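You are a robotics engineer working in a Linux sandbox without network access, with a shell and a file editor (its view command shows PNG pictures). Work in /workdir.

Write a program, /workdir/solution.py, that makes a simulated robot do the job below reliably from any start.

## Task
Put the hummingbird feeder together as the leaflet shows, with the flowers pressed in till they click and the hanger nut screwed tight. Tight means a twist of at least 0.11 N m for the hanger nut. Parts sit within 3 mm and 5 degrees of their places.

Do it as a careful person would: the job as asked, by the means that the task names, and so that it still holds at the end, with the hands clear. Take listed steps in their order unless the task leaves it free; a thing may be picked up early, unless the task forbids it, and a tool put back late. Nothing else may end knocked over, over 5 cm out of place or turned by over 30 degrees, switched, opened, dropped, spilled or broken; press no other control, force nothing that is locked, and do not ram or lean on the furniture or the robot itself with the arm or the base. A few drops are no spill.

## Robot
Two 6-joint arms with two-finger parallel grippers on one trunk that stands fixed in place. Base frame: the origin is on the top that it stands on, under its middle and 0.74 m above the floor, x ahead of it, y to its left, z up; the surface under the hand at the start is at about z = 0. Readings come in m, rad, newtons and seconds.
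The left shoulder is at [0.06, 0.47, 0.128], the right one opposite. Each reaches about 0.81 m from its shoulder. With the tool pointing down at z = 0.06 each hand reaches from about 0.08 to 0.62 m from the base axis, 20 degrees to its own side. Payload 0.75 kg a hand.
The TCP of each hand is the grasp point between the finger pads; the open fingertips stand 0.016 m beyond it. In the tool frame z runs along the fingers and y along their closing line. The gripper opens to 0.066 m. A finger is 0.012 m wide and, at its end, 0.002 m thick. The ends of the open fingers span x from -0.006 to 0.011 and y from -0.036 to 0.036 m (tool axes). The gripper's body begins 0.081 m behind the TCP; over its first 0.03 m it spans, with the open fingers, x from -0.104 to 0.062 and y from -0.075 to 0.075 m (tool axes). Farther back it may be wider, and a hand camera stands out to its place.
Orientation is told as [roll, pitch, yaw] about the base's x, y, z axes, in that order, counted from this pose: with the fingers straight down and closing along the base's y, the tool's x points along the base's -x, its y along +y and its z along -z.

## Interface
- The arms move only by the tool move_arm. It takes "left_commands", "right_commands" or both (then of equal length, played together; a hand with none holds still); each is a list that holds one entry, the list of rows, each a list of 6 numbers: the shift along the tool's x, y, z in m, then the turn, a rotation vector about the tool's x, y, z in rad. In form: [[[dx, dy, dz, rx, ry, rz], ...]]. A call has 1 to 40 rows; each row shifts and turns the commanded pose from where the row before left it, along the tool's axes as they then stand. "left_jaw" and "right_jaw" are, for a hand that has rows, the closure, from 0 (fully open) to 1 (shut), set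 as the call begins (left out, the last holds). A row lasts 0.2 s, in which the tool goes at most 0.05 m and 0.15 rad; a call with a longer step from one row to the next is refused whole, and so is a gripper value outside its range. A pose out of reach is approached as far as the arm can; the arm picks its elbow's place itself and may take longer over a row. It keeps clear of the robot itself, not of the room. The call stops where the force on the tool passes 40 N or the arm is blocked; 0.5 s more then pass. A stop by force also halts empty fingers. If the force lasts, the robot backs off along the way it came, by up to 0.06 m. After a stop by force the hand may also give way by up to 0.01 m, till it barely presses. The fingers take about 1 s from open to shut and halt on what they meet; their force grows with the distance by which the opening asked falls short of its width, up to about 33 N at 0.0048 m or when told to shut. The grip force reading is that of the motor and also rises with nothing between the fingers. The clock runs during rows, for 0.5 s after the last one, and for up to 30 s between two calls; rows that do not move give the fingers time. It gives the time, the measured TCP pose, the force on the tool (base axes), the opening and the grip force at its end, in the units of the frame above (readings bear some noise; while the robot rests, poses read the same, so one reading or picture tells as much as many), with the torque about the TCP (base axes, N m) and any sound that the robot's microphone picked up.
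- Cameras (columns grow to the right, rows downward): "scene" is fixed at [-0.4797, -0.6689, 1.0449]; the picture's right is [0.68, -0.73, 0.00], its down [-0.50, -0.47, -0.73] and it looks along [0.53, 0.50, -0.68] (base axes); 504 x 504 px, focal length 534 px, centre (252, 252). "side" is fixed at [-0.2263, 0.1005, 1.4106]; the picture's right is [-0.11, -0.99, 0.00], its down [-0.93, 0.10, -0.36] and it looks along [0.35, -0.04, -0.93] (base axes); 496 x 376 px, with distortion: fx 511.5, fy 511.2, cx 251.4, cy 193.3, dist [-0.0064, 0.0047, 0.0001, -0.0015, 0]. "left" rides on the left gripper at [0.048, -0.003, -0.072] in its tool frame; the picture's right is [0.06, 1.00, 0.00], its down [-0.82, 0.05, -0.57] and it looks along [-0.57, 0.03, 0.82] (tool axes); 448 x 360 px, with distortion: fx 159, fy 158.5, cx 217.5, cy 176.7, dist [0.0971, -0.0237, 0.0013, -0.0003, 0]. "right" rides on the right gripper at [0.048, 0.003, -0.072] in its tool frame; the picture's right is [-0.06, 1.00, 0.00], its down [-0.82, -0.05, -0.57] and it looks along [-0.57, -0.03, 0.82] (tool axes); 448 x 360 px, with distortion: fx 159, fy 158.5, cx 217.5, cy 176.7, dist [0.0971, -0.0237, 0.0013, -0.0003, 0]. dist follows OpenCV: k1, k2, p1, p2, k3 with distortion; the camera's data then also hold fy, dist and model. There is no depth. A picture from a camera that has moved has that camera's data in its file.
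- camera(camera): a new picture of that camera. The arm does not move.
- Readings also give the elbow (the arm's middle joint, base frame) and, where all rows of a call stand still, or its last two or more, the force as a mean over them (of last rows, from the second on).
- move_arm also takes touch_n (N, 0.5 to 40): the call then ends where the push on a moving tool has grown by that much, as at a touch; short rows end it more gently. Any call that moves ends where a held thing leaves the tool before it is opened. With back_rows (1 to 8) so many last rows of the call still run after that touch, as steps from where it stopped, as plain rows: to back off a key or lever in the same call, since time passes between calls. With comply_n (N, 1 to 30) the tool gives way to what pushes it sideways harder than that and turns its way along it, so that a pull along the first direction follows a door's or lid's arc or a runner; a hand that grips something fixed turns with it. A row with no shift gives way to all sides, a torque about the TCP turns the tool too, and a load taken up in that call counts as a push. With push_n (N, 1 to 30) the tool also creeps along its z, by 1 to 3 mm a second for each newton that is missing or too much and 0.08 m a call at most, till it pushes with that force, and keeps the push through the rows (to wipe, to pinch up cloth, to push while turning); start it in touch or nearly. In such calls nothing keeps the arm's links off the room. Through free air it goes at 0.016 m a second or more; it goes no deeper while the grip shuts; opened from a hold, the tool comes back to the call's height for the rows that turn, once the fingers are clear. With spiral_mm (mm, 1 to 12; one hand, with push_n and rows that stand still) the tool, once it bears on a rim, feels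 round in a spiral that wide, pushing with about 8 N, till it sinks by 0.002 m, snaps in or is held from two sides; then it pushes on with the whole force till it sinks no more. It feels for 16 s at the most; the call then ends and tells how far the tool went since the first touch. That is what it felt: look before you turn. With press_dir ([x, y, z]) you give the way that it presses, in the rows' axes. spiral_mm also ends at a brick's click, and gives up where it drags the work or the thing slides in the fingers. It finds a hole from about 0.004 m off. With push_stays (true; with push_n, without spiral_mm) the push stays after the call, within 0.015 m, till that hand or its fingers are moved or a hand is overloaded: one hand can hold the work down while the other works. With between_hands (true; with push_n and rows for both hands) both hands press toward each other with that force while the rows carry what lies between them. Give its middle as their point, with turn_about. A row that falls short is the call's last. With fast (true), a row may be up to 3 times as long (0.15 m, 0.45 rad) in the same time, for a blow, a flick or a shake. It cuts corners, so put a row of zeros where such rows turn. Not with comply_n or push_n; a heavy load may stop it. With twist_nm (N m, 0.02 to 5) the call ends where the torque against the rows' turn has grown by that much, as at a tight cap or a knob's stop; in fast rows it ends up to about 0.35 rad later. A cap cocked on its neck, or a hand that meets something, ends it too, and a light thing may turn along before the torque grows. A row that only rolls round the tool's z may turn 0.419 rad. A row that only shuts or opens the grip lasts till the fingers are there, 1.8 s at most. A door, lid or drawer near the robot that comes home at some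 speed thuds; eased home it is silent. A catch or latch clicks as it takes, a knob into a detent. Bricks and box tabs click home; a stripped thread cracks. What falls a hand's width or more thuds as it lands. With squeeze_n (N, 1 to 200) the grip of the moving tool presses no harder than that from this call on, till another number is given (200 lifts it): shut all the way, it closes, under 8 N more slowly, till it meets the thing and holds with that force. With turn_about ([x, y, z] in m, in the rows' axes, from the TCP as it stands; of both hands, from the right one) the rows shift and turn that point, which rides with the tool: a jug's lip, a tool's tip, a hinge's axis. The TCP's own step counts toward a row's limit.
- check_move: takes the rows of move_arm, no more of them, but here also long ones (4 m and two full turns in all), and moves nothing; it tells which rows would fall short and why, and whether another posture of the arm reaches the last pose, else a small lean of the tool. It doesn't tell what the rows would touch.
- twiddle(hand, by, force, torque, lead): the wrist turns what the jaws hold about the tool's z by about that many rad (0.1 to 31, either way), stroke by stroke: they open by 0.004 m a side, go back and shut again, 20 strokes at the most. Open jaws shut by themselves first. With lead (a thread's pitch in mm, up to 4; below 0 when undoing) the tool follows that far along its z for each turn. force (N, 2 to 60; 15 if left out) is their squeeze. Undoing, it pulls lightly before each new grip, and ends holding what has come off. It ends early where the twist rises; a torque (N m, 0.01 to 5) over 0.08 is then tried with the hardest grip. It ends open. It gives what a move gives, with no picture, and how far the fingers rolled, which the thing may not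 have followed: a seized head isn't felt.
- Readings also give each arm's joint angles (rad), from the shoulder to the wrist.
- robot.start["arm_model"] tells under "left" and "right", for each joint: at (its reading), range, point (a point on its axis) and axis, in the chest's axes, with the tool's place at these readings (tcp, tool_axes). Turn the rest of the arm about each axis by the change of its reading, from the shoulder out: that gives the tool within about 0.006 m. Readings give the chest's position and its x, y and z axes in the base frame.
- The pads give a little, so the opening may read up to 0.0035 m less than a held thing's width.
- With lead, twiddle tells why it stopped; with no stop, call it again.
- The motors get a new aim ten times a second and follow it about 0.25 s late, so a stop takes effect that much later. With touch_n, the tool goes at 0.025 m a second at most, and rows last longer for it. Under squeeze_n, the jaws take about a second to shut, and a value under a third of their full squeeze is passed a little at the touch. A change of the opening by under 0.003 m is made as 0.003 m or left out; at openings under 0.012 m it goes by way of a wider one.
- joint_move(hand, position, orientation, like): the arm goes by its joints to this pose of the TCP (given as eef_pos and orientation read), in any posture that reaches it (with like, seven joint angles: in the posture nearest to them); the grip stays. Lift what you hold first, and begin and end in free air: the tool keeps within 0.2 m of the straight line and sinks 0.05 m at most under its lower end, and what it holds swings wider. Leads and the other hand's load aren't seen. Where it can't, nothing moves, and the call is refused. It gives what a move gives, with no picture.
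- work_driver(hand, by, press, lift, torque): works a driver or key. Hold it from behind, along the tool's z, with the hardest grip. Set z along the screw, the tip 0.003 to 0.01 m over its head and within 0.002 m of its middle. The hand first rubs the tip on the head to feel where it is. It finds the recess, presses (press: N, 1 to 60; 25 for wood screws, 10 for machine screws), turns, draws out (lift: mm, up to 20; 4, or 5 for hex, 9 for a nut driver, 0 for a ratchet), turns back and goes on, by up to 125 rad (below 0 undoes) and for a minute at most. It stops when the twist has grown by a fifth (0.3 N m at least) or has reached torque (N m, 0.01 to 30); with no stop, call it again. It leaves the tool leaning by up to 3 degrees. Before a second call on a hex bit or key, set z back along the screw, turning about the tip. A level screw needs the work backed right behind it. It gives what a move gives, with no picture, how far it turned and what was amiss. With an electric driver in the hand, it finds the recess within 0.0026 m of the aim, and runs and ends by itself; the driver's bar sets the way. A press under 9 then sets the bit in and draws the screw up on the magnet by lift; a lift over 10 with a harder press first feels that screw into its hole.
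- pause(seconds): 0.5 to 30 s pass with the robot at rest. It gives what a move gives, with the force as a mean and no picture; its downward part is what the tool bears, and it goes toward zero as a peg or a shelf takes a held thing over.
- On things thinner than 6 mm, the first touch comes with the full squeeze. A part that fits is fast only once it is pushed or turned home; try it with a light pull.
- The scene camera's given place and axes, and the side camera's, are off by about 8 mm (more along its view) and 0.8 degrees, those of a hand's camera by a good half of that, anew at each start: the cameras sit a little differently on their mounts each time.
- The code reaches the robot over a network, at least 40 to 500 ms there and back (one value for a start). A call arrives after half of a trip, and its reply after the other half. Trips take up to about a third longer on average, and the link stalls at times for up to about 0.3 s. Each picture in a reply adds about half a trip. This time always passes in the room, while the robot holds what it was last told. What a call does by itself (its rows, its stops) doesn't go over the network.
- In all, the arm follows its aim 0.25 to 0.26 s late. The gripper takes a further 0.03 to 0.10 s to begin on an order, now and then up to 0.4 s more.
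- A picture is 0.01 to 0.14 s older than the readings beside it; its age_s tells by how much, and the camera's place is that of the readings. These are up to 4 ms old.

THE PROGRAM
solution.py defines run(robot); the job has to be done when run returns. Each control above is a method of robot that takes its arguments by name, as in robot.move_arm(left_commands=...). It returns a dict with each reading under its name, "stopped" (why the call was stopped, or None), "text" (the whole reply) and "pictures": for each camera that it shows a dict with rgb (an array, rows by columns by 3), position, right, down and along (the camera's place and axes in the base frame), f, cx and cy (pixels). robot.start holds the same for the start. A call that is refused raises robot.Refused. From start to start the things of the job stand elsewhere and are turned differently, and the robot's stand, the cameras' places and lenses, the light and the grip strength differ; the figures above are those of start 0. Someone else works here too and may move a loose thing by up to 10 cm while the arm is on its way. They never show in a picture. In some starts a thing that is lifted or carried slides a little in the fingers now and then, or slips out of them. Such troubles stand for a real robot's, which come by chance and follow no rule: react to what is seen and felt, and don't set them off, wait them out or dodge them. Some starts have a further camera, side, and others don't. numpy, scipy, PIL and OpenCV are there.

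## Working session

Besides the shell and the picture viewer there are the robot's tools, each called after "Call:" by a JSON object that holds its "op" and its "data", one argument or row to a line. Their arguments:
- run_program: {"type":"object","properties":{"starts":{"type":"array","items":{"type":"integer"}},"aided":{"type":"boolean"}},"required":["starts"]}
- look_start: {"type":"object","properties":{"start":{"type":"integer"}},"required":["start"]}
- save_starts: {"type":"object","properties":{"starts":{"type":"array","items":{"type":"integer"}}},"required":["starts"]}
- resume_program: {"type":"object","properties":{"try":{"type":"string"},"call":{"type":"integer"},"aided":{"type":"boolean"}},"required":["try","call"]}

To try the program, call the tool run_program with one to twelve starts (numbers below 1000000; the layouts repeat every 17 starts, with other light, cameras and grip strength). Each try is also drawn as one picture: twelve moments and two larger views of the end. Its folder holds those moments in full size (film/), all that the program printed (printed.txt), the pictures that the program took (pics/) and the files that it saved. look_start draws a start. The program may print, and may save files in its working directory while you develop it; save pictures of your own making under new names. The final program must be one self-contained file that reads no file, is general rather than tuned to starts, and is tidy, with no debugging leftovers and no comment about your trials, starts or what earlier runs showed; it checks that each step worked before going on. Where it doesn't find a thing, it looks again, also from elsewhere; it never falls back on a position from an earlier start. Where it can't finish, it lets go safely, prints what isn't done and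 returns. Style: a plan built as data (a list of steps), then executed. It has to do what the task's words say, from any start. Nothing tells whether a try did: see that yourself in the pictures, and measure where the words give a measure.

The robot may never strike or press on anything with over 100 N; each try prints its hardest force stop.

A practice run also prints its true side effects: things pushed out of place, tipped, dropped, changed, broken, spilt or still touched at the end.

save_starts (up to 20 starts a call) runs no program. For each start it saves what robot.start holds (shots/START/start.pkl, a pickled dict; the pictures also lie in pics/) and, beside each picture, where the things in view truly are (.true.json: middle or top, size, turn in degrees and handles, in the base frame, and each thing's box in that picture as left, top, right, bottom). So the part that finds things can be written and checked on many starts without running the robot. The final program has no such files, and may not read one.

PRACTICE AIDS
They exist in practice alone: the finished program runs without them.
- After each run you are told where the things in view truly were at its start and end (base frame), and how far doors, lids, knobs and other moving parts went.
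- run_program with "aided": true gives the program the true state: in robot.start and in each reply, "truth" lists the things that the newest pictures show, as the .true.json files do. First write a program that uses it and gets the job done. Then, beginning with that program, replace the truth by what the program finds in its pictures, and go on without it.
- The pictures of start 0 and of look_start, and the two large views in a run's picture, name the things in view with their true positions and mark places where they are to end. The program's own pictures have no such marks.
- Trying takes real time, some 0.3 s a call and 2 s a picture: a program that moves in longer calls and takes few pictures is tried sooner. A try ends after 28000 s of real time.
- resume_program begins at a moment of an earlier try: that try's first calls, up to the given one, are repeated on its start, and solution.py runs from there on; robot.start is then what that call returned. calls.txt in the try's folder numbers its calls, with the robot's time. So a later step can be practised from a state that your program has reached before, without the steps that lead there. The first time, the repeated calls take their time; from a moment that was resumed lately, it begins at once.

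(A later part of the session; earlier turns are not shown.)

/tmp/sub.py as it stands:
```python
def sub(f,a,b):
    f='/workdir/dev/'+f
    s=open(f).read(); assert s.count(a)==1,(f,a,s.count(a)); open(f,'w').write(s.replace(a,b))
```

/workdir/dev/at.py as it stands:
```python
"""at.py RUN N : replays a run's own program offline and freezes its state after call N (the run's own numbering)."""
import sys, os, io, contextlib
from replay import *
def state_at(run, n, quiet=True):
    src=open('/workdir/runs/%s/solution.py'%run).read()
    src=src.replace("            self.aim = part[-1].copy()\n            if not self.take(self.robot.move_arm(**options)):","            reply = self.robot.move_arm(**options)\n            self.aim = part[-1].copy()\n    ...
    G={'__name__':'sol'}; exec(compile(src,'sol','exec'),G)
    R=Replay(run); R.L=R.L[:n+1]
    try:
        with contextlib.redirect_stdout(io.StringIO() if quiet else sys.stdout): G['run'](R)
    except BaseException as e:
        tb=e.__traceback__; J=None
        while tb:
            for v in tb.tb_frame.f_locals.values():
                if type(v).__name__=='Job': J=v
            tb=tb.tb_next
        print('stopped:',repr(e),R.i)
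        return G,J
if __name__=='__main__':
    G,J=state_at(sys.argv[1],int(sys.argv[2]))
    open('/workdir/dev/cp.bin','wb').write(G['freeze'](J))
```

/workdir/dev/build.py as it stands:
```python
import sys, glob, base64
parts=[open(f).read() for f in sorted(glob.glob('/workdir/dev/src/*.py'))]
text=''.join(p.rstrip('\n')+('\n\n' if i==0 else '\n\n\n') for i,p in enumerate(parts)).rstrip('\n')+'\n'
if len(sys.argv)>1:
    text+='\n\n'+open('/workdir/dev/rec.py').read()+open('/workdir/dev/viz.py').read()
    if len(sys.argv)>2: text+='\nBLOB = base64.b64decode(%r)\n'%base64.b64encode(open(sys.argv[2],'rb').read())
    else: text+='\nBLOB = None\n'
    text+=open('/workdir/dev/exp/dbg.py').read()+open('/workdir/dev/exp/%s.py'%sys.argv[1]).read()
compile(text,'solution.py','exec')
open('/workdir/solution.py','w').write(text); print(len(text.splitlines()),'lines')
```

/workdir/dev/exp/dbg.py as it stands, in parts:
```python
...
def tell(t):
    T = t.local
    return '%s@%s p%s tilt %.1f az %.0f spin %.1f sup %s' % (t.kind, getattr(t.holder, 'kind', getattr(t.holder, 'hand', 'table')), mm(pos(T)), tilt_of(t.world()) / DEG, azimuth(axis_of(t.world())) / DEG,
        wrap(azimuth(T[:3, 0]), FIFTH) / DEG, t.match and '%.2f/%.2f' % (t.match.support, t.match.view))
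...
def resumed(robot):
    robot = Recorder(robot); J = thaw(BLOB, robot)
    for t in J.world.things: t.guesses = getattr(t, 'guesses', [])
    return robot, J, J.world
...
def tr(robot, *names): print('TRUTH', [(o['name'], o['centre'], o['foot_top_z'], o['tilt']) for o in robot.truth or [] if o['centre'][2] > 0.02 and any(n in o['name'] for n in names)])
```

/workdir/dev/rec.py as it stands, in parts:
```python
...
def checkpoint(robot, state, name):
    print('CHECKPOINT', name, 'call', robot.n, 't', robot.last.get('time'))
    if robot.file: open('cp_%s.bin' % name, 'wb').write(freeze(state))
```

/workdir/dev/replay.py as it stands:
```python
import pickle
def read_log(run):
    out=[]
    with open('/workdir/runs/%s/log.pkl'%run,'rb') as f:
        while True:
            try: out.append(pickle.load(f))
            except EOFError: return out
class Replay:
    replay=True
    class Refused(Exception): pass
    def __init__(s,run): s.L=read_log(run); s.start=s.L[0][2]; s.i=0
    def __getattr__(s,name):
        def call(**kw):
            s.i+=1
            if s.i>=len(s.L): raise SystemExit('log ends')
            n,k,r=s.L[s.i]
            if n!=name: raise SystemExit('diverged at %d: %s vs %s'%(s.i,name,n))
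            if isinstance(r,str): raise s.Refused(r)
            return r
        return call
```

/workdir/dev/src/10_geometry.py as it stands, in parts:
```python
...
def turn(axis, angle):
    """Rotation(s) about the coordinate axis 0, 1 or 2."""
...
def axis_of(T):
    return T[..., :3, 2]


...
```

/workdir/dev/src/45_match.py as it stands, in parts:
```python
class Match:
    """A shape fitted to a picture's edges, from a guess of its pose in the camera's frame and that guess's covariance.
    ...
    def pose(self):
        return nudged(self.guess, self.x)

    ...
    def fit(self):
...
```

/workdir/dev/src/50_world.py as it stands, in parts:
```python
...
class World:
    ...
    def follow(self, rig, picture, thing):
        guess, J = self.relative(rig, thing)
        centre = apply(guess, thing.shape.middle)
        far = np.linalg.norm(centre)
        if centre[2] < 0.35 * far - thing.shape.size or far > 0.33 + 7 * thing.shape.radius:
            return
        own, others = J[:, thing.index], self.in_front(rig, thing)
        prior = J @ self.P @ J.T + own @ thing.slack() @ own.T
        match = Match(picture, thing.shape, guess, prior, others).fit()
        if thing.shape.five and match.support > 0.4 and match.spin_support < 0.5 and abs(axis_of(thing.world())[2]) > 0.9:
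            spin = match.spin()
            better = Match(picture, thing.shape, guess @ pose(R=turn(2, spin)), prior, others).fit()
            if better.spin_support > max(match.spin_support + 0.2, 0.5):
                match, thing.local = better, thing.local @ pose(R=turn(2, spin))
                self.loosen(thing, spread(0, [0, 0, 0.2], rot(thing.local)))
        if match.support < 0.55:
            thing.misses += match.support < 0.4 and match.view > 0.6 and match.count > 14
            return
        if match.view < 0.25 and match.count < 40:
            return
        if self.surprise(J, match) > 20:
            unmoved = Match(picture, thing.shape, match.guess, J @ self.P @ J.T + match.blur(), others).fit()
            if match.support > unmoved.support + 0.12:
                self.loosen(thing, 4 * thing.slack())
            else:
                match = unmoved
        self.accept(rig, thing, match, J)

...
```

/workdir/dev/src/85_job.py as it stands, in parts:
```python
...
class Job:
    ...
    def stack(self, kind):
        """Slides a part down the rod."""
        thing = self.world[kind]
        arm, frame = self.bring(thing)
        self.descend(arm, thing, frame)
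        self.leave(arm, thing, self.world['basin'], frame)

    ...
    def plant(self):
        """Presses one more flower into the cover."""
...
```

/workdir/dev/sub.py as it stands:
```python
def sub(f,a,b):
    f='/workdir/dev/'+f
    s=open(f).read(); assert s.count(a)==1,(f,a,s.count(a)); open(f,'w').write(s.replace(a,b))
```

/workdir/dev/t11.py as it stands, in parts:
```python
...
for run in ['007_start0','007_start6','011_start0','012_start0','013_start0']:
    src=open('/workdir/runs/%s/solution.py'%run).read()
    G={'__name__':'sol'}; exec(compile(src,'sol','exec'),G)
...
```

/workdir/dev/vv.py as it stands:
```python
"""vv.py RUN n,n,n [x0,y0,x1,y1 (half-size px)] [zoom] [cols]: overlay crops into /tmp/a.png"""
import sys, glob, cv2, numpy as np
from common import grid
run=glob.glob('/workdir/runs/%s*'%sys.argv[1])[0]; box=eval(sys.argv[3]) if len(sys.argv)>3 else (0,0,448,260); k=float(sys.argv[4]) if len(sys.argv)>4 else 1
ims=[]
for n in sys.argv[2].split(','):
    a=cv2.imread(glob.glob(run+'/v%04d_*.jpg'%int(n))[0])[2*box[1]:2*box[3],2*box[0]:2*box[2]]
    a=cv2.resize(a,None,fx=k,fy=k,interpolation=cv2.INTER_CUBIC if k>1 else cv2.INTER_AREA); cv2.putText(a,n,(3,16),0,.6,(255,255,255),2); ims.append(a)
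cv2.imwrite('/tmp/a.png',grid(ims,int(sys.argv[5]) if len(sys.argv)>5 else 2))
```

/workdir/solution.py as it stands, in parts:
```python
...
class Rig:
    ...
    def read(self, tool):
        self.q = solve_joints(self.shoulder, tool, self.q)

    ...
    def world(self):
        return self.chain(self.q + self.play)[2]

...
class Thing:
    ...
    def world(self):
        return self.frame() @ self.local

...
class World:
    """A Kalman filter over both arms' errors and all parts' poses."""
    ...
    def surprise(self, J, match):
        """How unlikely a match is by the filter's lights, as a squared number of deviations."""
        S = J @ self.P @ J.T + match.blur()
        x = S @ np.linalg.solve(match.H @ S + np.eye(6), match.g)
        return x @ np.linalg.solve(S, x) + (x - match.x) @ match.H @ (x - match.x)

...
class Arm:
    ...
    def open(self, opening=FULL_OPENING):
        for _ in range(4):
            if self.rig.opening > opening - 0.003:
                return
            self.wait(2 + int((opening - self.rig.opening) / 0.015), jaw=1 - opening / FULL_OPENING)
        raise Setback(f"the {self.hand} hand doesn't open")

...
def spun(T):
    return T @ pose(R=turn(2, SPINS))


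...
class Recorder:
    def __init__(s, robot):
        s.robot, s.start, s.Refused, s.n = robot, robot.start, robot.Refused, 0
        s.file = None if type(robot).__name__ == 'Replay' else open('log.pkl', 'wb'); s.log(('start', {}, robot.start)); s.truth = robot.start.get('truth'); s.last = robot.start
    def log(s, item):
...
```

```bash
cd /workdir/dev; grep -v Trace ../runs/018_start0/printed.txt | cut -c1-260 | sed -n 14,45p; python3 vv.py 018 135,147,151,155
```

```text
#41 look right w25.2 ba0.76 co0.75 mo1.00 fl0.86 fl0.94 fl0.90 MISS [] flower@right p[-4.9  0.6 32.6] tilt 0.9 az -176 spin 22.4 sup 0.86/0.84
#44 look right w25.2 ba0.92 co0.73 fl0.97 fl0.99 fl1.00 MISS [] flower@right p[-5.   0.6 32.6] tilt 0.5 az 38 spin 22.5 sup 0.97/0.76
#49 ENTER flower rim 12.0: 2 pecks -0.3 0.4 -8.2 | 0.4 0.8 -11.1
   #50 t=324.6 move_arm None ['heard: snap']
#50   press 7 True [333.  -14.8  19. ] F [1.7, 1.4, 9.7]
#51   press 0 True [333.2 -14.7  19. ] F [-0.2, 0.3, 0.9]
#55 look right w37.2 ba0.93 co0.78 mo1.00 fl0.99 fl0.97 fl0.97 MISS [] 
PLANTED flower@cover p[-38.8 -28.1   0.3] tilt 0.3 az 146 spin -1.9 sup 0.99/1.00 3
#59 look right w27.4 ba0.78 co0.95 tu0.82 MISS [] 
APPROACH basin@table p[363.5  22.2  -0.4] tilt 0.0 az 80 spin 19.5 sup 0.78/0.43 right pitch -42 final Shift(by=array([0., 0., 0.]), spin=1.2566370614359172) q [ 1.15  0.23  1.45 -0.43  0.83  0.51]
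#67 look right w4.8 ba0.72 co0.94 tu0.94 MISS [] basin@right p[128.4  -0.  149.8] tilt 0.9 az 118 spin -5.5 sup 0.72/0.37
#76 look right w16.8 ba0.94 co0.94 tu0.69 MISS [] 
#79 look right w47.8 mo0.67 fl0.94 MISS [] 
APPROACH flower@table p[ 369.6 -363.5   -0. ] tilt 0.4 az -135 spin 29.2 sup 0.94/1.00 right pitch -36 final True q [ 0.1   0.41  1.66  0.25  1.61 -2.61]
#90 look right w25.7 mo0.75 nu0.88 fl0.93 MISS [] flower@right p[17.2 -1.  29. ] tilt 1.7 az -155 spin 6.1 sup 0.93/0.81
#94 look right w24.7 ba0.66 co0.69 fl0.94 fl0.75 MISS [] flower@right p[16.9 -1.  29.2] tilt 0.4 az 58 spin 4.2 sup 0.94/0.81
#97 look right w24.7 ba0.70 co0.77 fl0.82 fl0.73 MISS [] flower@right p[16.6 -0.9 29.2] tilt 0.5 az 49 spin 2.7 sup 0.82/0.80
#106 ENTER flower rim 12.0: 3 pecks 0.8 1.5 -0.1 | -0.7 1.9 -4.8 | -0.7 1.7 -9.6
   #108 t=405.4 move_arm None ['heard: snap']
#108   press 7 True [321.3  39.1  20.7] F [3.2, -1.7, 13.0]
#109   press 0 True [320.6  39.7  21. ] F [1.7, 6.5, -0.1]
#113 look right w37.7 ba0.77 co0.75 fl0.96 fl0.89 MISS [] 
PLANTED flower@cover p[15.8 45.5  1.7] tilt 0.5 az 53 spin 3.4 sup 0.96/0.84 4
#116 look right w26.6 ba0.90 co0.84 sh0.96 fl0.95 fl0.73 MISS [] 
APPROACH basin@table p[367.4  19.8  -0.2] tilt 0.0 az -74 spin 19.3 sup 0.90/0.40 right pitch -42 final Shift(by=array([0., 0., 0.]), spin=1.2566370614359172) q [ 1.3   0.5   1.03 -0.78  1.36  1.22]
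#126 look right w4.6 ba0.83 co0.82 tu0.90 fl0.93 fl0.89 MISS [] basin@right p[128.8  -0.2 151.1] tilt 1.0 az 94 spin 22.1 sup 0.83/0.36
#135 look right w16.6 ba0.95 co0.82 tu0.89 fl0.97 fl0.75 MISS [] 
#138 look right w47.5 nu0.72 fl0.99 MISS [] 
APPROACH flower@table p[ 174.  -322.7    0. ] tilt 0.3 az -131 spin -5.9 sup 0.99/1.00 right pitch 36 final True q [ 0.86  0.15  2.09 -0.04  1.53  0.09]
#147 look right w25.4 nu0.85 fl0.94 MISS [] flower@right p[-10.    0.2  26.4] tilt 1.5 az -129 spin 15.8 sup 0.94/0.78
#151 look right w25.2 ba0.87 co0.80 fl0.97 fl0.97 fl0.93 fl0.80 fl1.00 MISS [] flower@right p[-9.9  0.  27.1] tilt 0.6 az 80 spin 16.4 sup 0.80/0.90
#155 look right w25.2 ba0.96 co0.78 fl0.85 fl0.79 MISS ['flower', 'flower', 'flower'] flower@right p[-9.9 -0.  27.7] tilt 0.2 az 112 spin 16.8 sup 0.85/0.89
```

View /tmp/a.png

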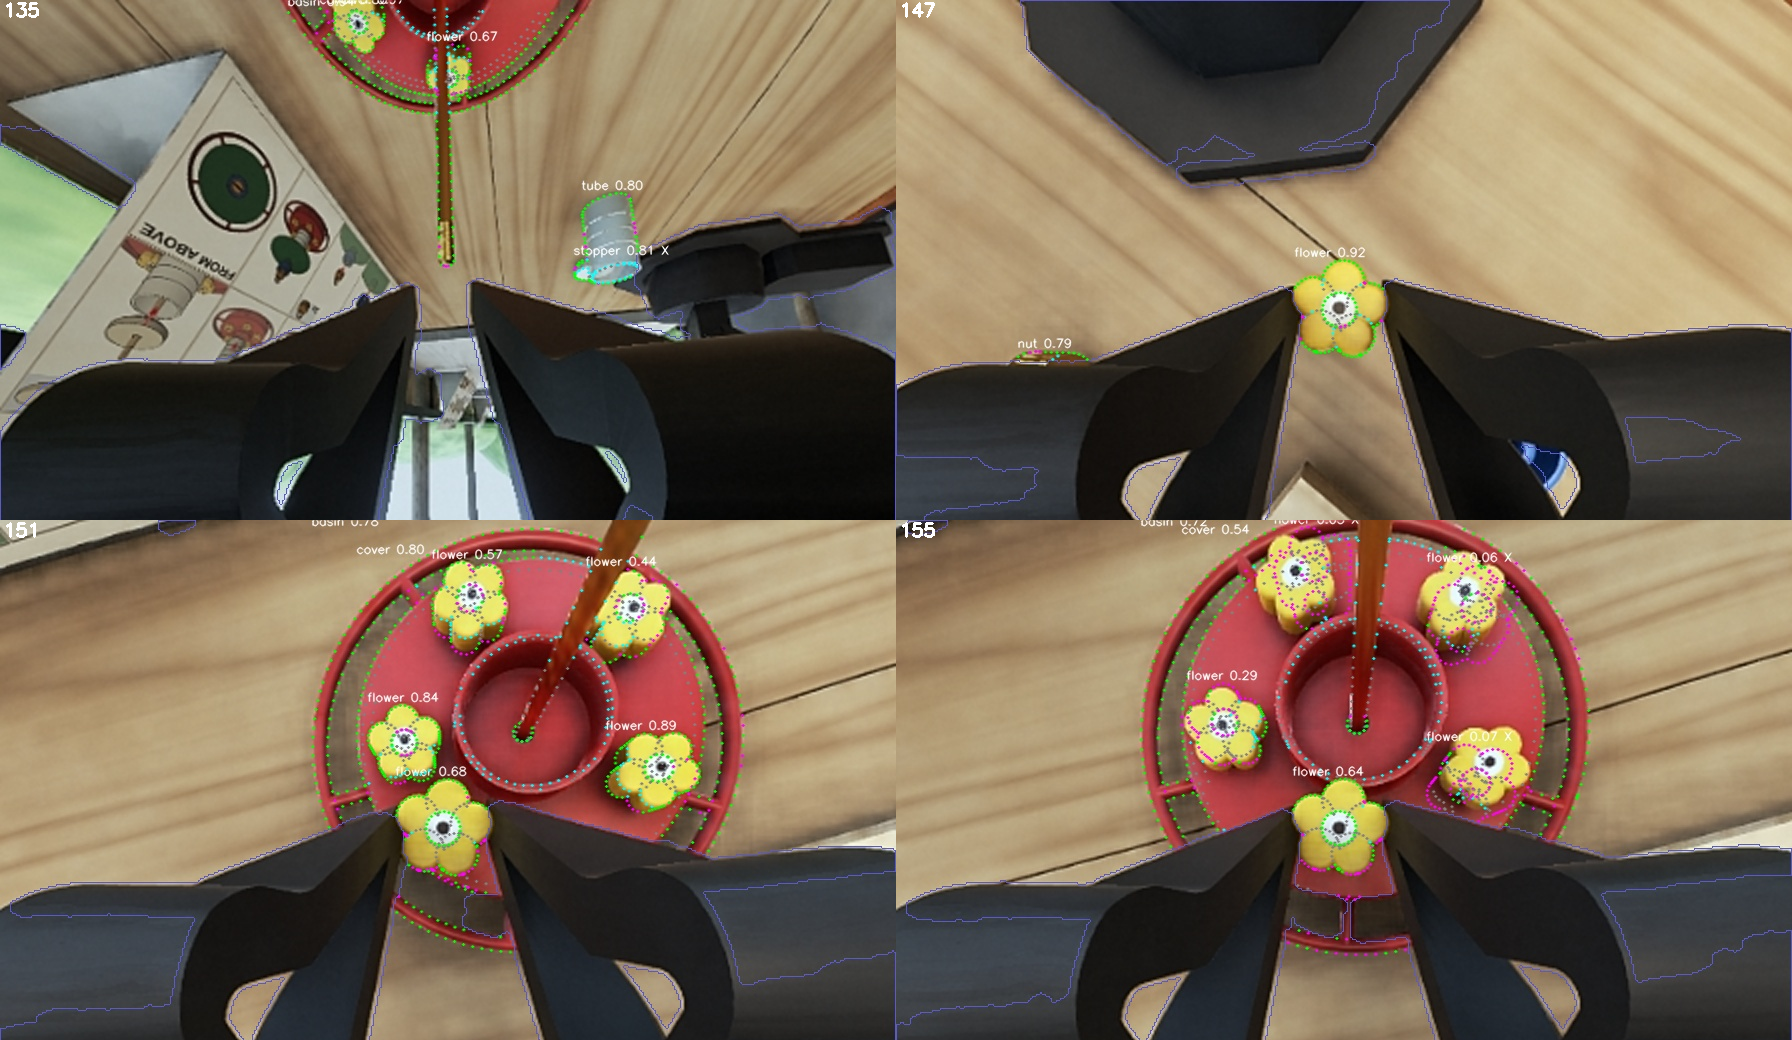

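```bash
cd /workdir/dev; cat > rp.py <<'E'
"""rp.py RUN: helper: replays a run's own program offline with hooks; use replay(run, n, patch=fn(G))."""
import sys, os, io, contextlib
from replay import *
def replay(run, n=None, patch=None, quiet=True, src=None):
    src=src or open('/workdir/runs/%s/solution.py'%run).read()
    G={'__name__':'sol'}; exec(compile(src,'sol','exec'),G)
    if quiet: G['print']=lambda *a,**k: None
    if patch: patch(G)
    R=Replay(run)
    if n: R.L=R.L[:n+1]
    try: G['run'](R)
    except BaseException as e:
        tb=e.__traceback__; J=None
        while tb:
            for v in tb.tb_frame.f_locals.values():
                if type(v).__name__=='Job': J=v
            tb=tb.tb_next
        print('stopped:',repr(e),R.i)
        if not isinstance(e,SystemExit):
            import traceback; traceback.print_exc()
        return G,J,R
    return G,None,R
E
cat > t20.py <<'E'
from rp import *
def patch(G):
    g=type('g',(),G); np=G['np']
    acc=g.World.accept; 
    def accept(W,rig,t,m,J):
        s=W.surprise(J,m); acc(W,rig,t,m,J)
        if cnt[0]>=13:
            c=W['cover']; 
            print('   ',t.kind,'sup %.2f spin_sup %.2f n_spun %d surprise %.1f'%(m.support,m.spin_support,m.spun.sum(),s),'basin az %.1f cover az %.1f'%tuple(G['azimuth'](x.world()[:3,0])/g.DEG for x in (W['basin'],c)), 'sd', np.sqrt(np.diag(W.P)[c.index]).round(4))
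    g.World.accept=accept
    ob=g.World.observe; cnt=[0]
    def observe(W,rig,d):
        cnt[0]+=1; print('obs',cnt[0]); return ob(W,rig,d)
    g.World.observe=observe
replay('018_start0',156,patch)
E
time python3 t20.py 2>&1 | tail -62 | cut -c1-200
```

```text
    cover sup 0.94 spin_sup 1.00 n_spun 24 surprise 6.9 basin az 91.2 cover az 86.6 sd [0.0001 0.0001 0.0002 0.0024 0.0027 0.0025]
    tube sup 0.69 spin_sup 0.00 n_spun 0 surprise 3.8 basin az 91.2 cover az 86.7 sd [0.0001 0.0001 0.0002 0.0024 0.0027 0.0025]
obs 14
    moat sup 0.67 spin_sup 0.00 n_spun 0 surprise 8.0 basin az 91.2 cover az 86.7 sd [0.0001 0.0001 0.0002 0.0024 0.0027 0.0025]
    flower sup 0.94 spin_sup 0.64 n_spun 132 surprise 0.8 basin az 91.2 cover az 86.7 sd [0.0001 0.0001 0.0002 0.0024 0.0027 0.0025]
obs 15
    moat sup 0.75 spin_sup 0.00 n_spun 0 surprise 3.0 basin az 91.2 cover az 86.7 sd [0.0001 0.0001 0.0002 0.0024 0.0027 0.0025]
    nut sup 0.88 spin_sup 0.00 n_spun 0 surprise 19.3 basin az 91.2 cover az 86.7 sd [0.0001 0.0001 0.0002 0.0024 0.0027 0.0025]
    flower sup 0.93 spin_sup 0.66 n_spun 170 surprise 4.0 basin az 91.2 cover az 86.7 sd [0.0001 0.0001 0.0002 0.0024 0.0027 0.0025]
obs 16
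    basin sup 0.66 spin_sup 1.00 n_spun 22 surprise 19.4 basin az 91.4 cover az 86.9 sd [0.0001 0.0001 0.0002 0.0024 0.0027 0.0025]
    cover sup 0.69 spin_sup 0.71 n_spun 21 surprise 5.6 basin az 91.3 cover az 86.6 sd [0.0001 0.0001 0.0002 0.0023 0.0026 0.0025]
    flower sup 0.94 spin_sup 0.50 n_spun 164 surprise 21.0 basin az 91.3 cover az 86.6 sd [0.0001 0.0001 0.0002 0.0023 0.0026 0.0025]
    flower sup 0.75 spin_sup 0.57 n_spun 113 surprise 6.8 basin az 91.2 cover az 86.6 sd [0.0001 0.0001 0.0002 0.0023 0.0026 0.0025]
obs 17
    basin sup 0.70 spin_sup 1.00 n_spun 23 surprise 6.2 basin az 91.3 cover az 86.7 sd [0.0001 0.0001 0.0002 0.0023 0.0026 0.0024]
    cover sup 0.77 spin_sup 1.00 n_spun 24 surprise 12.7 basin az 91.3 cover az 86.6 sd [0.0001 0.0001 0.0002 0.0022 0.0025 0.0024]
    flower sup 0.82 spin_sup 0.40 n_spun 163 surprise 13.6 basin az 91.3 cover az 86.6 sd [0.0001 0.0001 0.0002 0.0022 0.0025 0.0024]
    flower sup 0.73 spin_sup 0.58 n_spun 123 surprise 7.6 basin az 91.2 cover az 86.6 sd [0.0001 0.0001 0.0002 0.0022 0.0025 0.0024]
obs 18
    basin sup 0.77 spin_sup 0.92 n_spun 24 surprise 3.2 basin az 91.3 cover az 86.6 sd [0.0001 0.0001 0.0002 0.0022 0.0025 0.0024]
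    cover sup 0.75 spin_sup 0.20 n_spun 10 surprise 2.9 basin az 91.3 cover az 86.6 sd [0.0001 0.0001 0.0001 0.0021 0.0024 0.0024]
    flower sup 0.96 spin_sup 0.65 n_spun 133 surprise 5.4 basin az 91.3 cover az 86.6 sd [0.0001 0.0001 0.0001 0.0021 0.0024 0.0024]
    flower sup 0.89 spin_sup 0.93 n_spun 30 surprise 6.8 basin az 91.3 cover az 86.6 sd [0.0001 0.0001 0.0001 0.0021 0.0024 0.0024]
obs 19
    basin sup 0.90 spin_sup 0.88 n_spun 8 surprise 3.2 basin az 91.3 cover az 86.6 sd [0.0001 0.0001 0.0001 0.0021 0.0024 0.0023]
    cover sup 0.84 spin_sup 0.00 n_spun 0 surprise 2.8 basin az 91.3 cover az 86.6 sd [0.0001 0.0001 0.0001 0.0021 0.0023 0.0023]
    shade sup 0.96 spin_sup 0.00 n_spun 0 surprise 2.5 basin az 91.3 cover az 86.6 sd [0.0001 0.0001 0.0001 0.0021 0.0023 0.0023]
    flower sup 0.95 spin_sup 0.57 n_spun 56 surprise 0.8 basin az 91.3 cover az 86.6 sd [0.0001 0.0001 0.0001 0.0021 0.0023 0.0023]
    flower sup 0.73 spin_sup 0.52 n_spun 61 surprise 0.7 basin az 91.3 cover az 86.6 sd [0.0001 0.0001 0.0001 0.0021 0.0023 0.0023]
obs 20
    basin sup 0.83 spin_sup 0.75 n_spun 7 surprise 0.4 basin az 163.7 cover az 159.0 sd [0.0001 0.0001 0.0001 0.0021 0.0023 0.0023]
    cover sup 0.82 spin_sup 0.00 n_spun 0 surprise 6.2 basin az 163.9 cover az 159.2 sd [0.0001 0.0001 0.0001 0.0021 0.0022 0.0023]
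    tube sup 0.90 spin_sup 0.00 n_spun 0 surprise 2.5 basin az 163.9 cover az 159.2 sd [0.0001 0.0001 0.0001 0.0021 0.0022 0.0023]
    flower sup 0.93 spin_sup 0.47 n_spun 40 surprise 1.3 basin az 163.8 cover az 159.1 sd [0.0001 0.0001 0.0001 0.0021 0.0022 0.0023]
    flower sup 0.89 spin_sup 0.62 n_spun 52 surprise 3.1 basin az 163.5 cover az 158.8 sd [0.0001 0.0001 0.0001 0.0021 0.0022 0.0023]
obs 21
    basin sup 0.95 spin_sup 0.62 n_spun 6 surprise 1.5 basin az 161.9 cover az 157.1 sd [0.0001 0.0001 0.0001 0.0021 0.0022 0.0023]
    cover sup 0.82 spin_sup 0.00 n_spun 0 surprise 2.6 basin az 161.9 cover az 157.2 sd [0.0001 0.0001 0.0001 0.002  0.0022 0.0023]
    tube sup 0.89 spin_sup 0.00 n_spun 0 surprise 2.2 basin az 162.0 cover az 157.3 sd [0.0001 0.0001 0.0001 0.002  0.0022 0.0023]
    flower sup 0.97 spin_sup 0.53 n_spun 49 surprise 1.4 basin az 161.9 cover az 157.1 sd [0.0001 0.0001 0.0001 0.002  0.0022 0.0023]
    flower sup 0.75 spin_sup 0.63 n_spun 57 surprise 2.1 basin az 161.5 cover az 156.8 sd [0.0001 0.0001 0.0001 0.002  0.0022 0.0023]
obs 22
    nut sup 0.72 spin_sup 0.00 n_spun 0 surprise 4.7 basin az 161.5 cover az 156.8 sd [0.0001 0.0001 0.0001 0.002  0.0022 0.0023]
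    flower sup 0.99 spin_sup 0.62 n_spun 106 surprise 3.6 basin az 161.5 cover az 156.8 sd [0.0001 0.0001 0.0001 0.002  0.0022 0.0023]
obs 23
    nut sup 0.85 spin_sup 0.00 n_spun 0 surprise 0.9 basin az 161.5 cover az 156.8 sd [0.0001 0.0001 0.0001 0.002  0.0022 0.0023]
    flower sup 0.94 spin_sup 0.66 n_spun 119 surprise 0.9 basin az 161.5 cover az 156.8 sd [0.0001 0.0001 0.0001 0.002  0.0022 0.0023]
obs 24
    basin sup 0.87 spin_sup 1.00 n_spun 16 surprise 8.9 basin az 161.8 cover az 157.1 sd [0.0001 0.0001 0.0001 0.002  0.0022 0.0023]
    cover sup 0.80 spin_sup 0.00 n_spun 0 surprise 0.6 basin az 161.8 cover az 157.1 sd [0.0001 0.0001 0.0001 0.0019 0.0021 0.0023]
    flower sup 0.97 spin_sup 0.62 n_spun 116 surprise 6.2 basin az 161.7 cover az 157.0 sd [0.0001 0.0001 0.0001 0.0019 0.0021 0.0023]
    flower sup 0.97 spin_sup 0.64 n_spun 124 surprise 1.9 basin az 161.7 cover az 157.0 sd [0.0001 0.0001 0.0001 0.0019 0.0021 0.0023]
    flower sup 0.93 spin_sup 0.48 n_spun 89 surprise 9.0 basin az 161.6 cover az 156.8 sd [0.0001 0.0001 0.0001 0.0019 0.0021 0.0023]
    flower sup 0.80 spin_sup 0.53 n_spun 132 surprise 17.9 basin az 161.6 cover az 156.8 sd [0.0001 0.0001 0.0001 0.0019 0.0021 0.0023]
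    flower sup 1.00 spin_sup 0.67 n_spun 123 surprise 1.6 basin az 161.6 cover az 156.8 sd [0.0001 0.0001 0.0001 0.0019 0.0021 0.0023]
obs 25
    basin sup 0.96 spin_sup 1.00 n_spun 14 surprise 3.0 basin az 161.7 cover az 156.9 sd [0.0001 0.0001 0.0001 0.0019 0.0021 0.0023]
    cover sup 0.78 spin_sup 0.70 n_spun 10 surprise 8.3 basin az 161.7 cover az 147.2 sd [0.0001 0.0001 0.0001 0.0018 0.002  0.0105]
    flower sup 0.85 spin_sup 0.53 n_spun 115 surprise 14.0 basin az 161.7 cover az 147.3 sd [0.0001 0.0001 0.0001 0.0018 0.002  0.0105]
    flower sup 0.79 spin_sup 0.52 n_spun 127 surprise 19.3 basin az 161.7 cover az 148.0 sd [0.0001 0.0001 0.0001 0.0018 0.002  0.01  ]
stopped: SystemExit('log ends') 157
real	0m15.149s
user	0m22.895s
sys	0m0.300s
```

```bash
cd /workdir/dev; python3 - <<'E'
from sub import sub
sub('src/50_world.py','''        if thing.shape.five and match.support > 0.4 and match.spin_support < 0.5 and abs(axis_of(thing.world())[2]) > 0.9:
            spin = match.spin()
            better = Match(picture, thing.shape, guess @ pose(R=turn(2, spin)), prior, others).fit()
            if better.spin_support > max(match.spin_support + 0.2, 0.5):
''','''        may_spin = thing.shape.five and not isinstance(thing.holder, Thing) and abs(axis_of(thing.world())[2]) > 0.9
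        if may_spin and match.support > 0.4 and match.spin_support < 0.5:
            spin = match.spin()
            better = Match(picture, thing.shape, guess @ pose(R=turn(2, spin)), prior, others).fit()
            if better.spin_support > max(match.spin_support + 0.2, 0.5) and better.spun.sum() > 13:
''')
E
python3 at.py 018_start0 135; cp cp.bin ../runs/018_start0/cp_135.bin
cat > exp/e5.py <<'E'
def run(robot):
    robot, J, W = resumed(robot)
    while sum(t.done for t in W.things) < 5:
        print('PLANTED', tell(J.plant()), sum(t.done for t in W.things))
    checkpoint(robot, J, 'flowers')
    for kind in ('tube', 'stopper', 'shade', 'moat'):
        J.stack(kind); print('STACKED', tell(W[kind])); tr(robot, kind); checkpoint(robot, J, kind)
E
python3 build.py e5 ../runs/018_start0/cp_135.bin; sed -n 288,293p ../runs/018_start0/calls.txt | cut -c1-150
```

```text
stopped: SystemExit('log ends') 136
2065 lines
288 436.9 s move_arm
289 438.8 s move_arm
290 439.6 s move_arm
291 439.7 s camera
292 444.0 s move_arm
293 444.7 s move_arm
```

Call:
{"op": "resume_program", "data": {
  "try": "018_start0",
  "call": 291,
  "aided": true
}}

```text
start 0: the program ran to its end; ended at 717 s after 190 calls; force stops 0; side effects: none; picture: runs/019_start0/film.png
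truly, at the start (base frame, m): feeder basin middle [0.361, 0.019, 0.097], turned -89.0 degrees; feeder cover middle [0.384, 0.259, 0.014], turned -126.0 degrees; nectar tube middle [0.229, 0.282, 0.043], turned -33.0 degrees; tube stopper middle [0.214, 0.419, 0.009], turned 100.0 degrees; rain shade middle [0.513, -0.276, 0.021], turned 132.0 degrees; ant moat middle [0.167, -0.239, 0.011], turned 109.0 degrees; feeding flower middle [0.18, -0.147, 0.013], turned 135.0 degrees; feeding flower middle [0.17, -0.326, 0.013], turned -78.0 degrees; feeding flower middle [0.365, -0.368, 0.013], turned -115.0 degrees; feeding flower middle [0.504, -0.061, 0.013], turned -59.0 degrees; feeding flower middle [0.322, -0.294, 0.013], turned -163.0 degrees; hanger nut middle [0.278, -0.418, 0.014], turned -64.0 degrees; flower rack middle [0.26, -0.185, 0.011], turned -90.0 degrees; leaflet middle [0.628, 0.24, 0.133], turned -93.0 degrees
truly, at the end (base frame, m): feeder basin middle [0.372, 0.009, 0.097], turned 58.0 degrees; feeder cover middle [0.372, 0.008, 0.033], turned -2.0 degrees; nectar tube middle [0.372, 0.009, 0.074], turned -3.0 degrees; tube stopper middle [0.372, 0.008, 0.118], turned -61.0 degrees; rain shade middle [0.372, 0.008, 0.14], turned 81.0 degrees; ant moat middle [0.372, 0.009, 0.171], turned -78.0 degrees; feeding flower middle [0.374, 0.056, 0.033], turned -151.0 degrees; feeding flower middle [0.327, 0.025, 0.033], turned 51.0 degrees; feeding flower middle [0.348, -0.03, 0.038], turned 148.0 degrees; feeding flower middle [0.399, -0.032, 0.033], turned -7.0 degrees; feeding flower middle [0.418, 0.021, 0.033], turned 159.0 degrees; hanger nut middle [0.278, -0.418, 0.014], turned -64.0 degrees; flower rack middle [0.26, -0.185, 0.011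], turned -90.0 degrees; leaflet middle [0.628, 0.24, 0.133], turned -93.0 degrees
spin -20.0 sup 0.91/0.83
#94 look left w52.3 ba0.79 co0.84 sh0.94 st0.94 mo1.00 fl1.00 fl0.67 MISS ['flower'] stopper@left p[-3.6  0.5 18.1] tilt 0.4 az 12 spin -20.1 sup 0.94/0.87
#100 ENTER stopper rim 84.2: 2 pecks -1.1 -0.6 -8.8 | -0.8 -0.0 -13.7
#106 ENTER stopper rim 66.2: 2 pecks -0.4 -1.1 -5.2 | -0.1 -0.9 -12.3
#112 ENTER stopper rim 7.5: 2 pecks -0.0 -1.1 -8.1 | 0.2 -0.9 -8.6
#116 look left w66.0 ba0.78 co0.81 sh0.98 st0.89 fl1.00 fl0.87 MISS ['flower'] 
STACKED stopper@basin p[ -0.3  -0.3 109.5] tilt 0.1 az -28 spin -30.3 sup 0.89/0.94
TRUTH [('tube stopper', [0.373, 0.008, 0.118], [0.109, 0.126], 0)]
CHECKPOINT stopper call 116 t 605.5
#122 look right w49.2 sh0.97 MISS ['flower'] 
APPROACH shade@table p[ 515.4 -271.4   -0.4] tilt 0.0 az -114 spin 19.5 sup 0.97/0.79 right pitch -36 final True q [ 0.2   0.32  1.8   0.63  0.84 -1.47]
#131 look right w26.9 ba0.74 sh0.92 MISS ['flower'] shade@right p[23.2  0.1 38.5] tilt 0.5 az 10 spin 18.0 sup 0.92/0.55
#134 look right w26.9 ba0.55 sh0.72 st0.64 tu0.80 fl0.72 MISS ['flower'] shade@right p[23.3  0.1 38.4] tilt 0.6 az -70 spin 19.4 sup 0.72/0.57
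#138 look right w26.9 sh0.66 MISS ['flower'] shade@right p[23.3  0.1 38.4] tilt 0.3 az 6 spin 19.5 sup 0.66/0.59
#145 ENTER shade rim 67.2: 2 pecks 0.7 -0.2 -9.6 | 0.1 -0.2 -14.0
#148 ENTER shade rim 49.2: 2 pecks 1.4 0.2 -5.3 | -0.0 0.0 -15.5
#154 look right w38.9 sh0.91 MISS ['flower'] 
STACKED shade@basin p[ -0.9  -1.  119.3] tilt 0.0 az 168 spin 18.2 sup 0.91/0.72
TRUTH [('rain shade', [0.373, 0.008, 0.14], [0.119, 0.16], 0)]
CHECKPOINT shade call 154 t 665.2
#158 look right w65.8 mo0.90 MISS ['flower'] 
APPROACH moat@table p[ 168.6 -235.7   -0.1] tilt 0.0 az -175 spin -16.3 sup 0.90/1.00 right pitch 36 final True q [ 1.33  0.35  1.84 -0.28  1.58 -0.24]
#165 look right w41.8 mo0.94 MISS ['flower'] moat@right p[-3.7  0.2 20.7] tilt 0.7 az -32 spin -3.5 sup 0.94/0.83
#169 look right w41.8 sh0.95 mo0.87 MISS ['flower'] moat@right p[-3.8  0.1 20.5] tilt 0.8 az 41 spin -3.5 sup 0.87/0.85
#173 look right w41.8 sh0.98 mo0.90 MISS ['flower'] moat@right p[-3.8  0.2 20.5] tilt 0.7 az 47 spin -3.5 sup 0.90/0.88
#179 ENTER moat rim 41.1: 2 pecks -0.2 -0.3 -6.7 | 0.6 -0.5 -12.1
#185 ENTER moat rim 23.1: 2 pecks -0.1 -0.2 -7.1 | -0.2 -0.7 -13.0
#190 look right w55.7 sh1.00 mo0.91 MISS ['flower'] 
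STACKED moat@basin p[ -1.   -0.9 160.7] tilt 0.8 az -173 spin -6.1 sup 0.91/0.97
TRUTH [('ant moat', [0.372, 0.009, 0.171], [0.16, 0.182], 0)]
CHECKPOINT moat call 190 t 716.8
```

```bash
cd /workdir/dev; head -42 ../runs/019_start0/printed.txt | cut -c1-250
```

```text
#3 look right w47.5 nu0.79 fl0.99 MISS [] 
APPROACH flower@table p[ 174.1 -322.7    0. ] tilt 0.3 az -133 spin -5.9 sup 0.99/1.00 right pitch 36 final True q [ 0.86  0.15  2.09 -0.04  1.53  0.09]
#10 look right w25.4 nu0.93 fl0.93 MISS [] flower@right p[-9.1 -0.4 27.5] tilt 1.4 az -136 spin 18.0 sup 0.93/0.82
#14 look right w25.4 ba0.75 co0.83 fl0.88 fl0.74 fl0.75 fl0.96 MISS ['flower'] flower@right p[-9.1 -0.4 28.1] tilt 1.0 az 40 spin 18.8 sup 0.75/0.81
#18 look right w25.4 ba0.86 co0.74 fl0.88 fl0.94 fl0.84 fl0.93 MISS ['flower'] flower@right p[-9.1 -0.3 28.9] tilt 0.7 az 71 spin 18.9 sup 0.84/0.83
#31 ENTER flower rim 12.0: 4 pecks -0.1 0.7 -1.8 | 1.5 0.0 -1.6 | 0.6 -2.3 -11.5 | 1.1 -0.2 -11.7
   #32 t=483.0 move_arm None ['heard: snap']
#32   press 7 True [326.1  30.8  18.6] F [5.7, 6.0, 13.0]
#33   press 0 True [325.6  30.8  18.4] F [0.8, 6.6, 1.5]
#37 look right w37.2 ba0.79 co0.76 fl0.96 fl0.76 fl0.93 fl0.98 MISS ['flower'] 
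PLANTED flower@cover p[47.8  0.9  0.7] tilt 0.6 az -71 spin -35.6 sup 0.93/1.00 5
CHECKPOINT flowers call 37 t 488.0
#42 look left w66.0 ba0.68 tu0.85 MISS ['flower'] 
APPROACH tube@table p[227.8 285.1   0.4] tilt 0.0 az -154 spin 11.3 sup 0.85/1.00 left pitch -36 final True q [-0.28 -0.18  2.33 -0.56  1.25  2.17]
#51 look left w48.7 ba0.71 co0.64 tu0.83 fl0.56 MISS ['flower', 'flower', 'flower', 'flower'] tube@left p[42.5 -0.1 62.2] tilt 0.1 az 120 spin -18.0 sup 0.83/0.82
#54 look left w48.7 ba0.70 sh0.67 tu0.76 fl0.76 fl0.68 fl0.87 fl0.92 MISS ['flower'] tube@left p[42.4 -0.1 63.8] tilt 0.1 az 7 spin -15.3 sup 0.76/0.81
#58 look left w48.7 ba0.62 sh0.96 tu0.81 fl1.00 MISS ['flower'] tube@left p[42.6  0.1 64.5] tilt 0.5 az -53 spin -14.6 sup 0.81/0.82
#72 ENTER tube rim 14.0: 2 pecks -0.8 -0.7 -7.3 | -0.1 -0.3 -12.3
#76 look left w61.9 ba0.81 co0.87 sh0.90 tu0.96 fl0.95 fl0.98 MISS ['flower'] 
STACKED tube@basin p[-0.  -0.9 31.3] tilt 0.2 az -115 spin 18.4 sup 0.96/0.88
TRUTH [('nectar tube', [0.371, 0.009, 0.074], [0.031, 0.116], 0)]
CHECKPOINT tube call 76 t 551.0
#80 look left w65.8 st0.99 MISS ['flower'] 
APPROACH stopper@table p[212.4 422.6   0. ] tilt 0.0 az -55 spin 5.3 sup 0.99/1.00 left pitch 42 final True q [-0.59  0.18  2.16  0.21  1.5   0.16]
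#87 look left w52.3 st0.97 MISS ['flower'] stopper@left p[-3.6  0.5 18.1] tilt 0.2 az 176 spin -20.0 sup 0.97/0.84
#90 look left w52.3 ba0.72 co0.78 sh0.96 st0.91 mo0.97 fl0.63 fl1.00 MISS ['flower'] stopper@left p[-3.6  0.5 18.1] tilt 0.8 az -33 spin -20.0 sup 0.91/0.83
#94 look left w52.3 ba0.79 co0.84 sh0.94 st0.94 mo1.00 fl1.00 fl0.67 MISS ['flower'] stopper@left p[-3.6  0.5 18.1] tilt 0.4 az 12 spin -20.1 sup 0.94/0.87
#100 ENTER stopper rim 84.2: 2 pecks -1.1 -0.6 -8.8 | -0.8 -0.0 -13.7
#106 ENTER stopper rim 66.2: 2 pecks -0.4 -1.1 -5.2 | -0.1 -0.9 -12.3
#112 ENTER stopper rim 7.5: 2 pecks -0.0 -1.1 -8.1 | 0.2 -0.9 -8.6
#116 look left w66.0 ba0.78 co0.81 sh0.98 st0.89 fl1.00 fl0.87 MISS ['flower'] 
STACKED stopper@basin p[ -0.3  -0.3 109.5] tilt 0.1 az -28 spin -30.3 sup 0.89/0.94
TRUTH [('tube stopper', [0.373, 0.008, 0.118], [0.109, 0.126], 0)]
CHECKPOINT stopper call 116 t 605.5
#122 look right w49.2 sh0.97 MISS ['flower'] 
APPROACH shade@table p[ 515.4 -271.4   -0.4] tilt 0.0 az -114 spin 19.5 sup 0.97/0.79 right pitch -36 final True q [ 0.2   0.32  1.8   0.63  0.84 -1.47]
#131 look right w26.9 ba0.74 sh0.92 MISS ['flower'] shade@right p[23.2  0.1 38.5] tilt 0.5 az 10 spin 18.0 sup 0.92/0.55
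#134 look right w26.9 ba0.55 sh0.72 st0.64 tu0.80 fl0.72 MISS ['flower'] shade@right p[23.3  0.1 38.4] tilt 0.6 az -70 spin 19.4 sup 0.72/0.57
#138 look right w26.9 sh0.66 MISS ['flower'] shade@right p[23.3  0.1 38.4] tilt 0.3 az 6 spin 19.5 sup 0.66/0.59
#145 ENTER shade rim 67.2: 2 pecks 0.7 -0.2 -9.6 | 0.1 -0.2 -14.0
#148 ENTER shade rim 49.2: 2 pecks 1.4 0.2 -5.3 | -0.0 0.0 -15.5
#154 look right w38.9 sh0.91 MISS ['flower'] 
```

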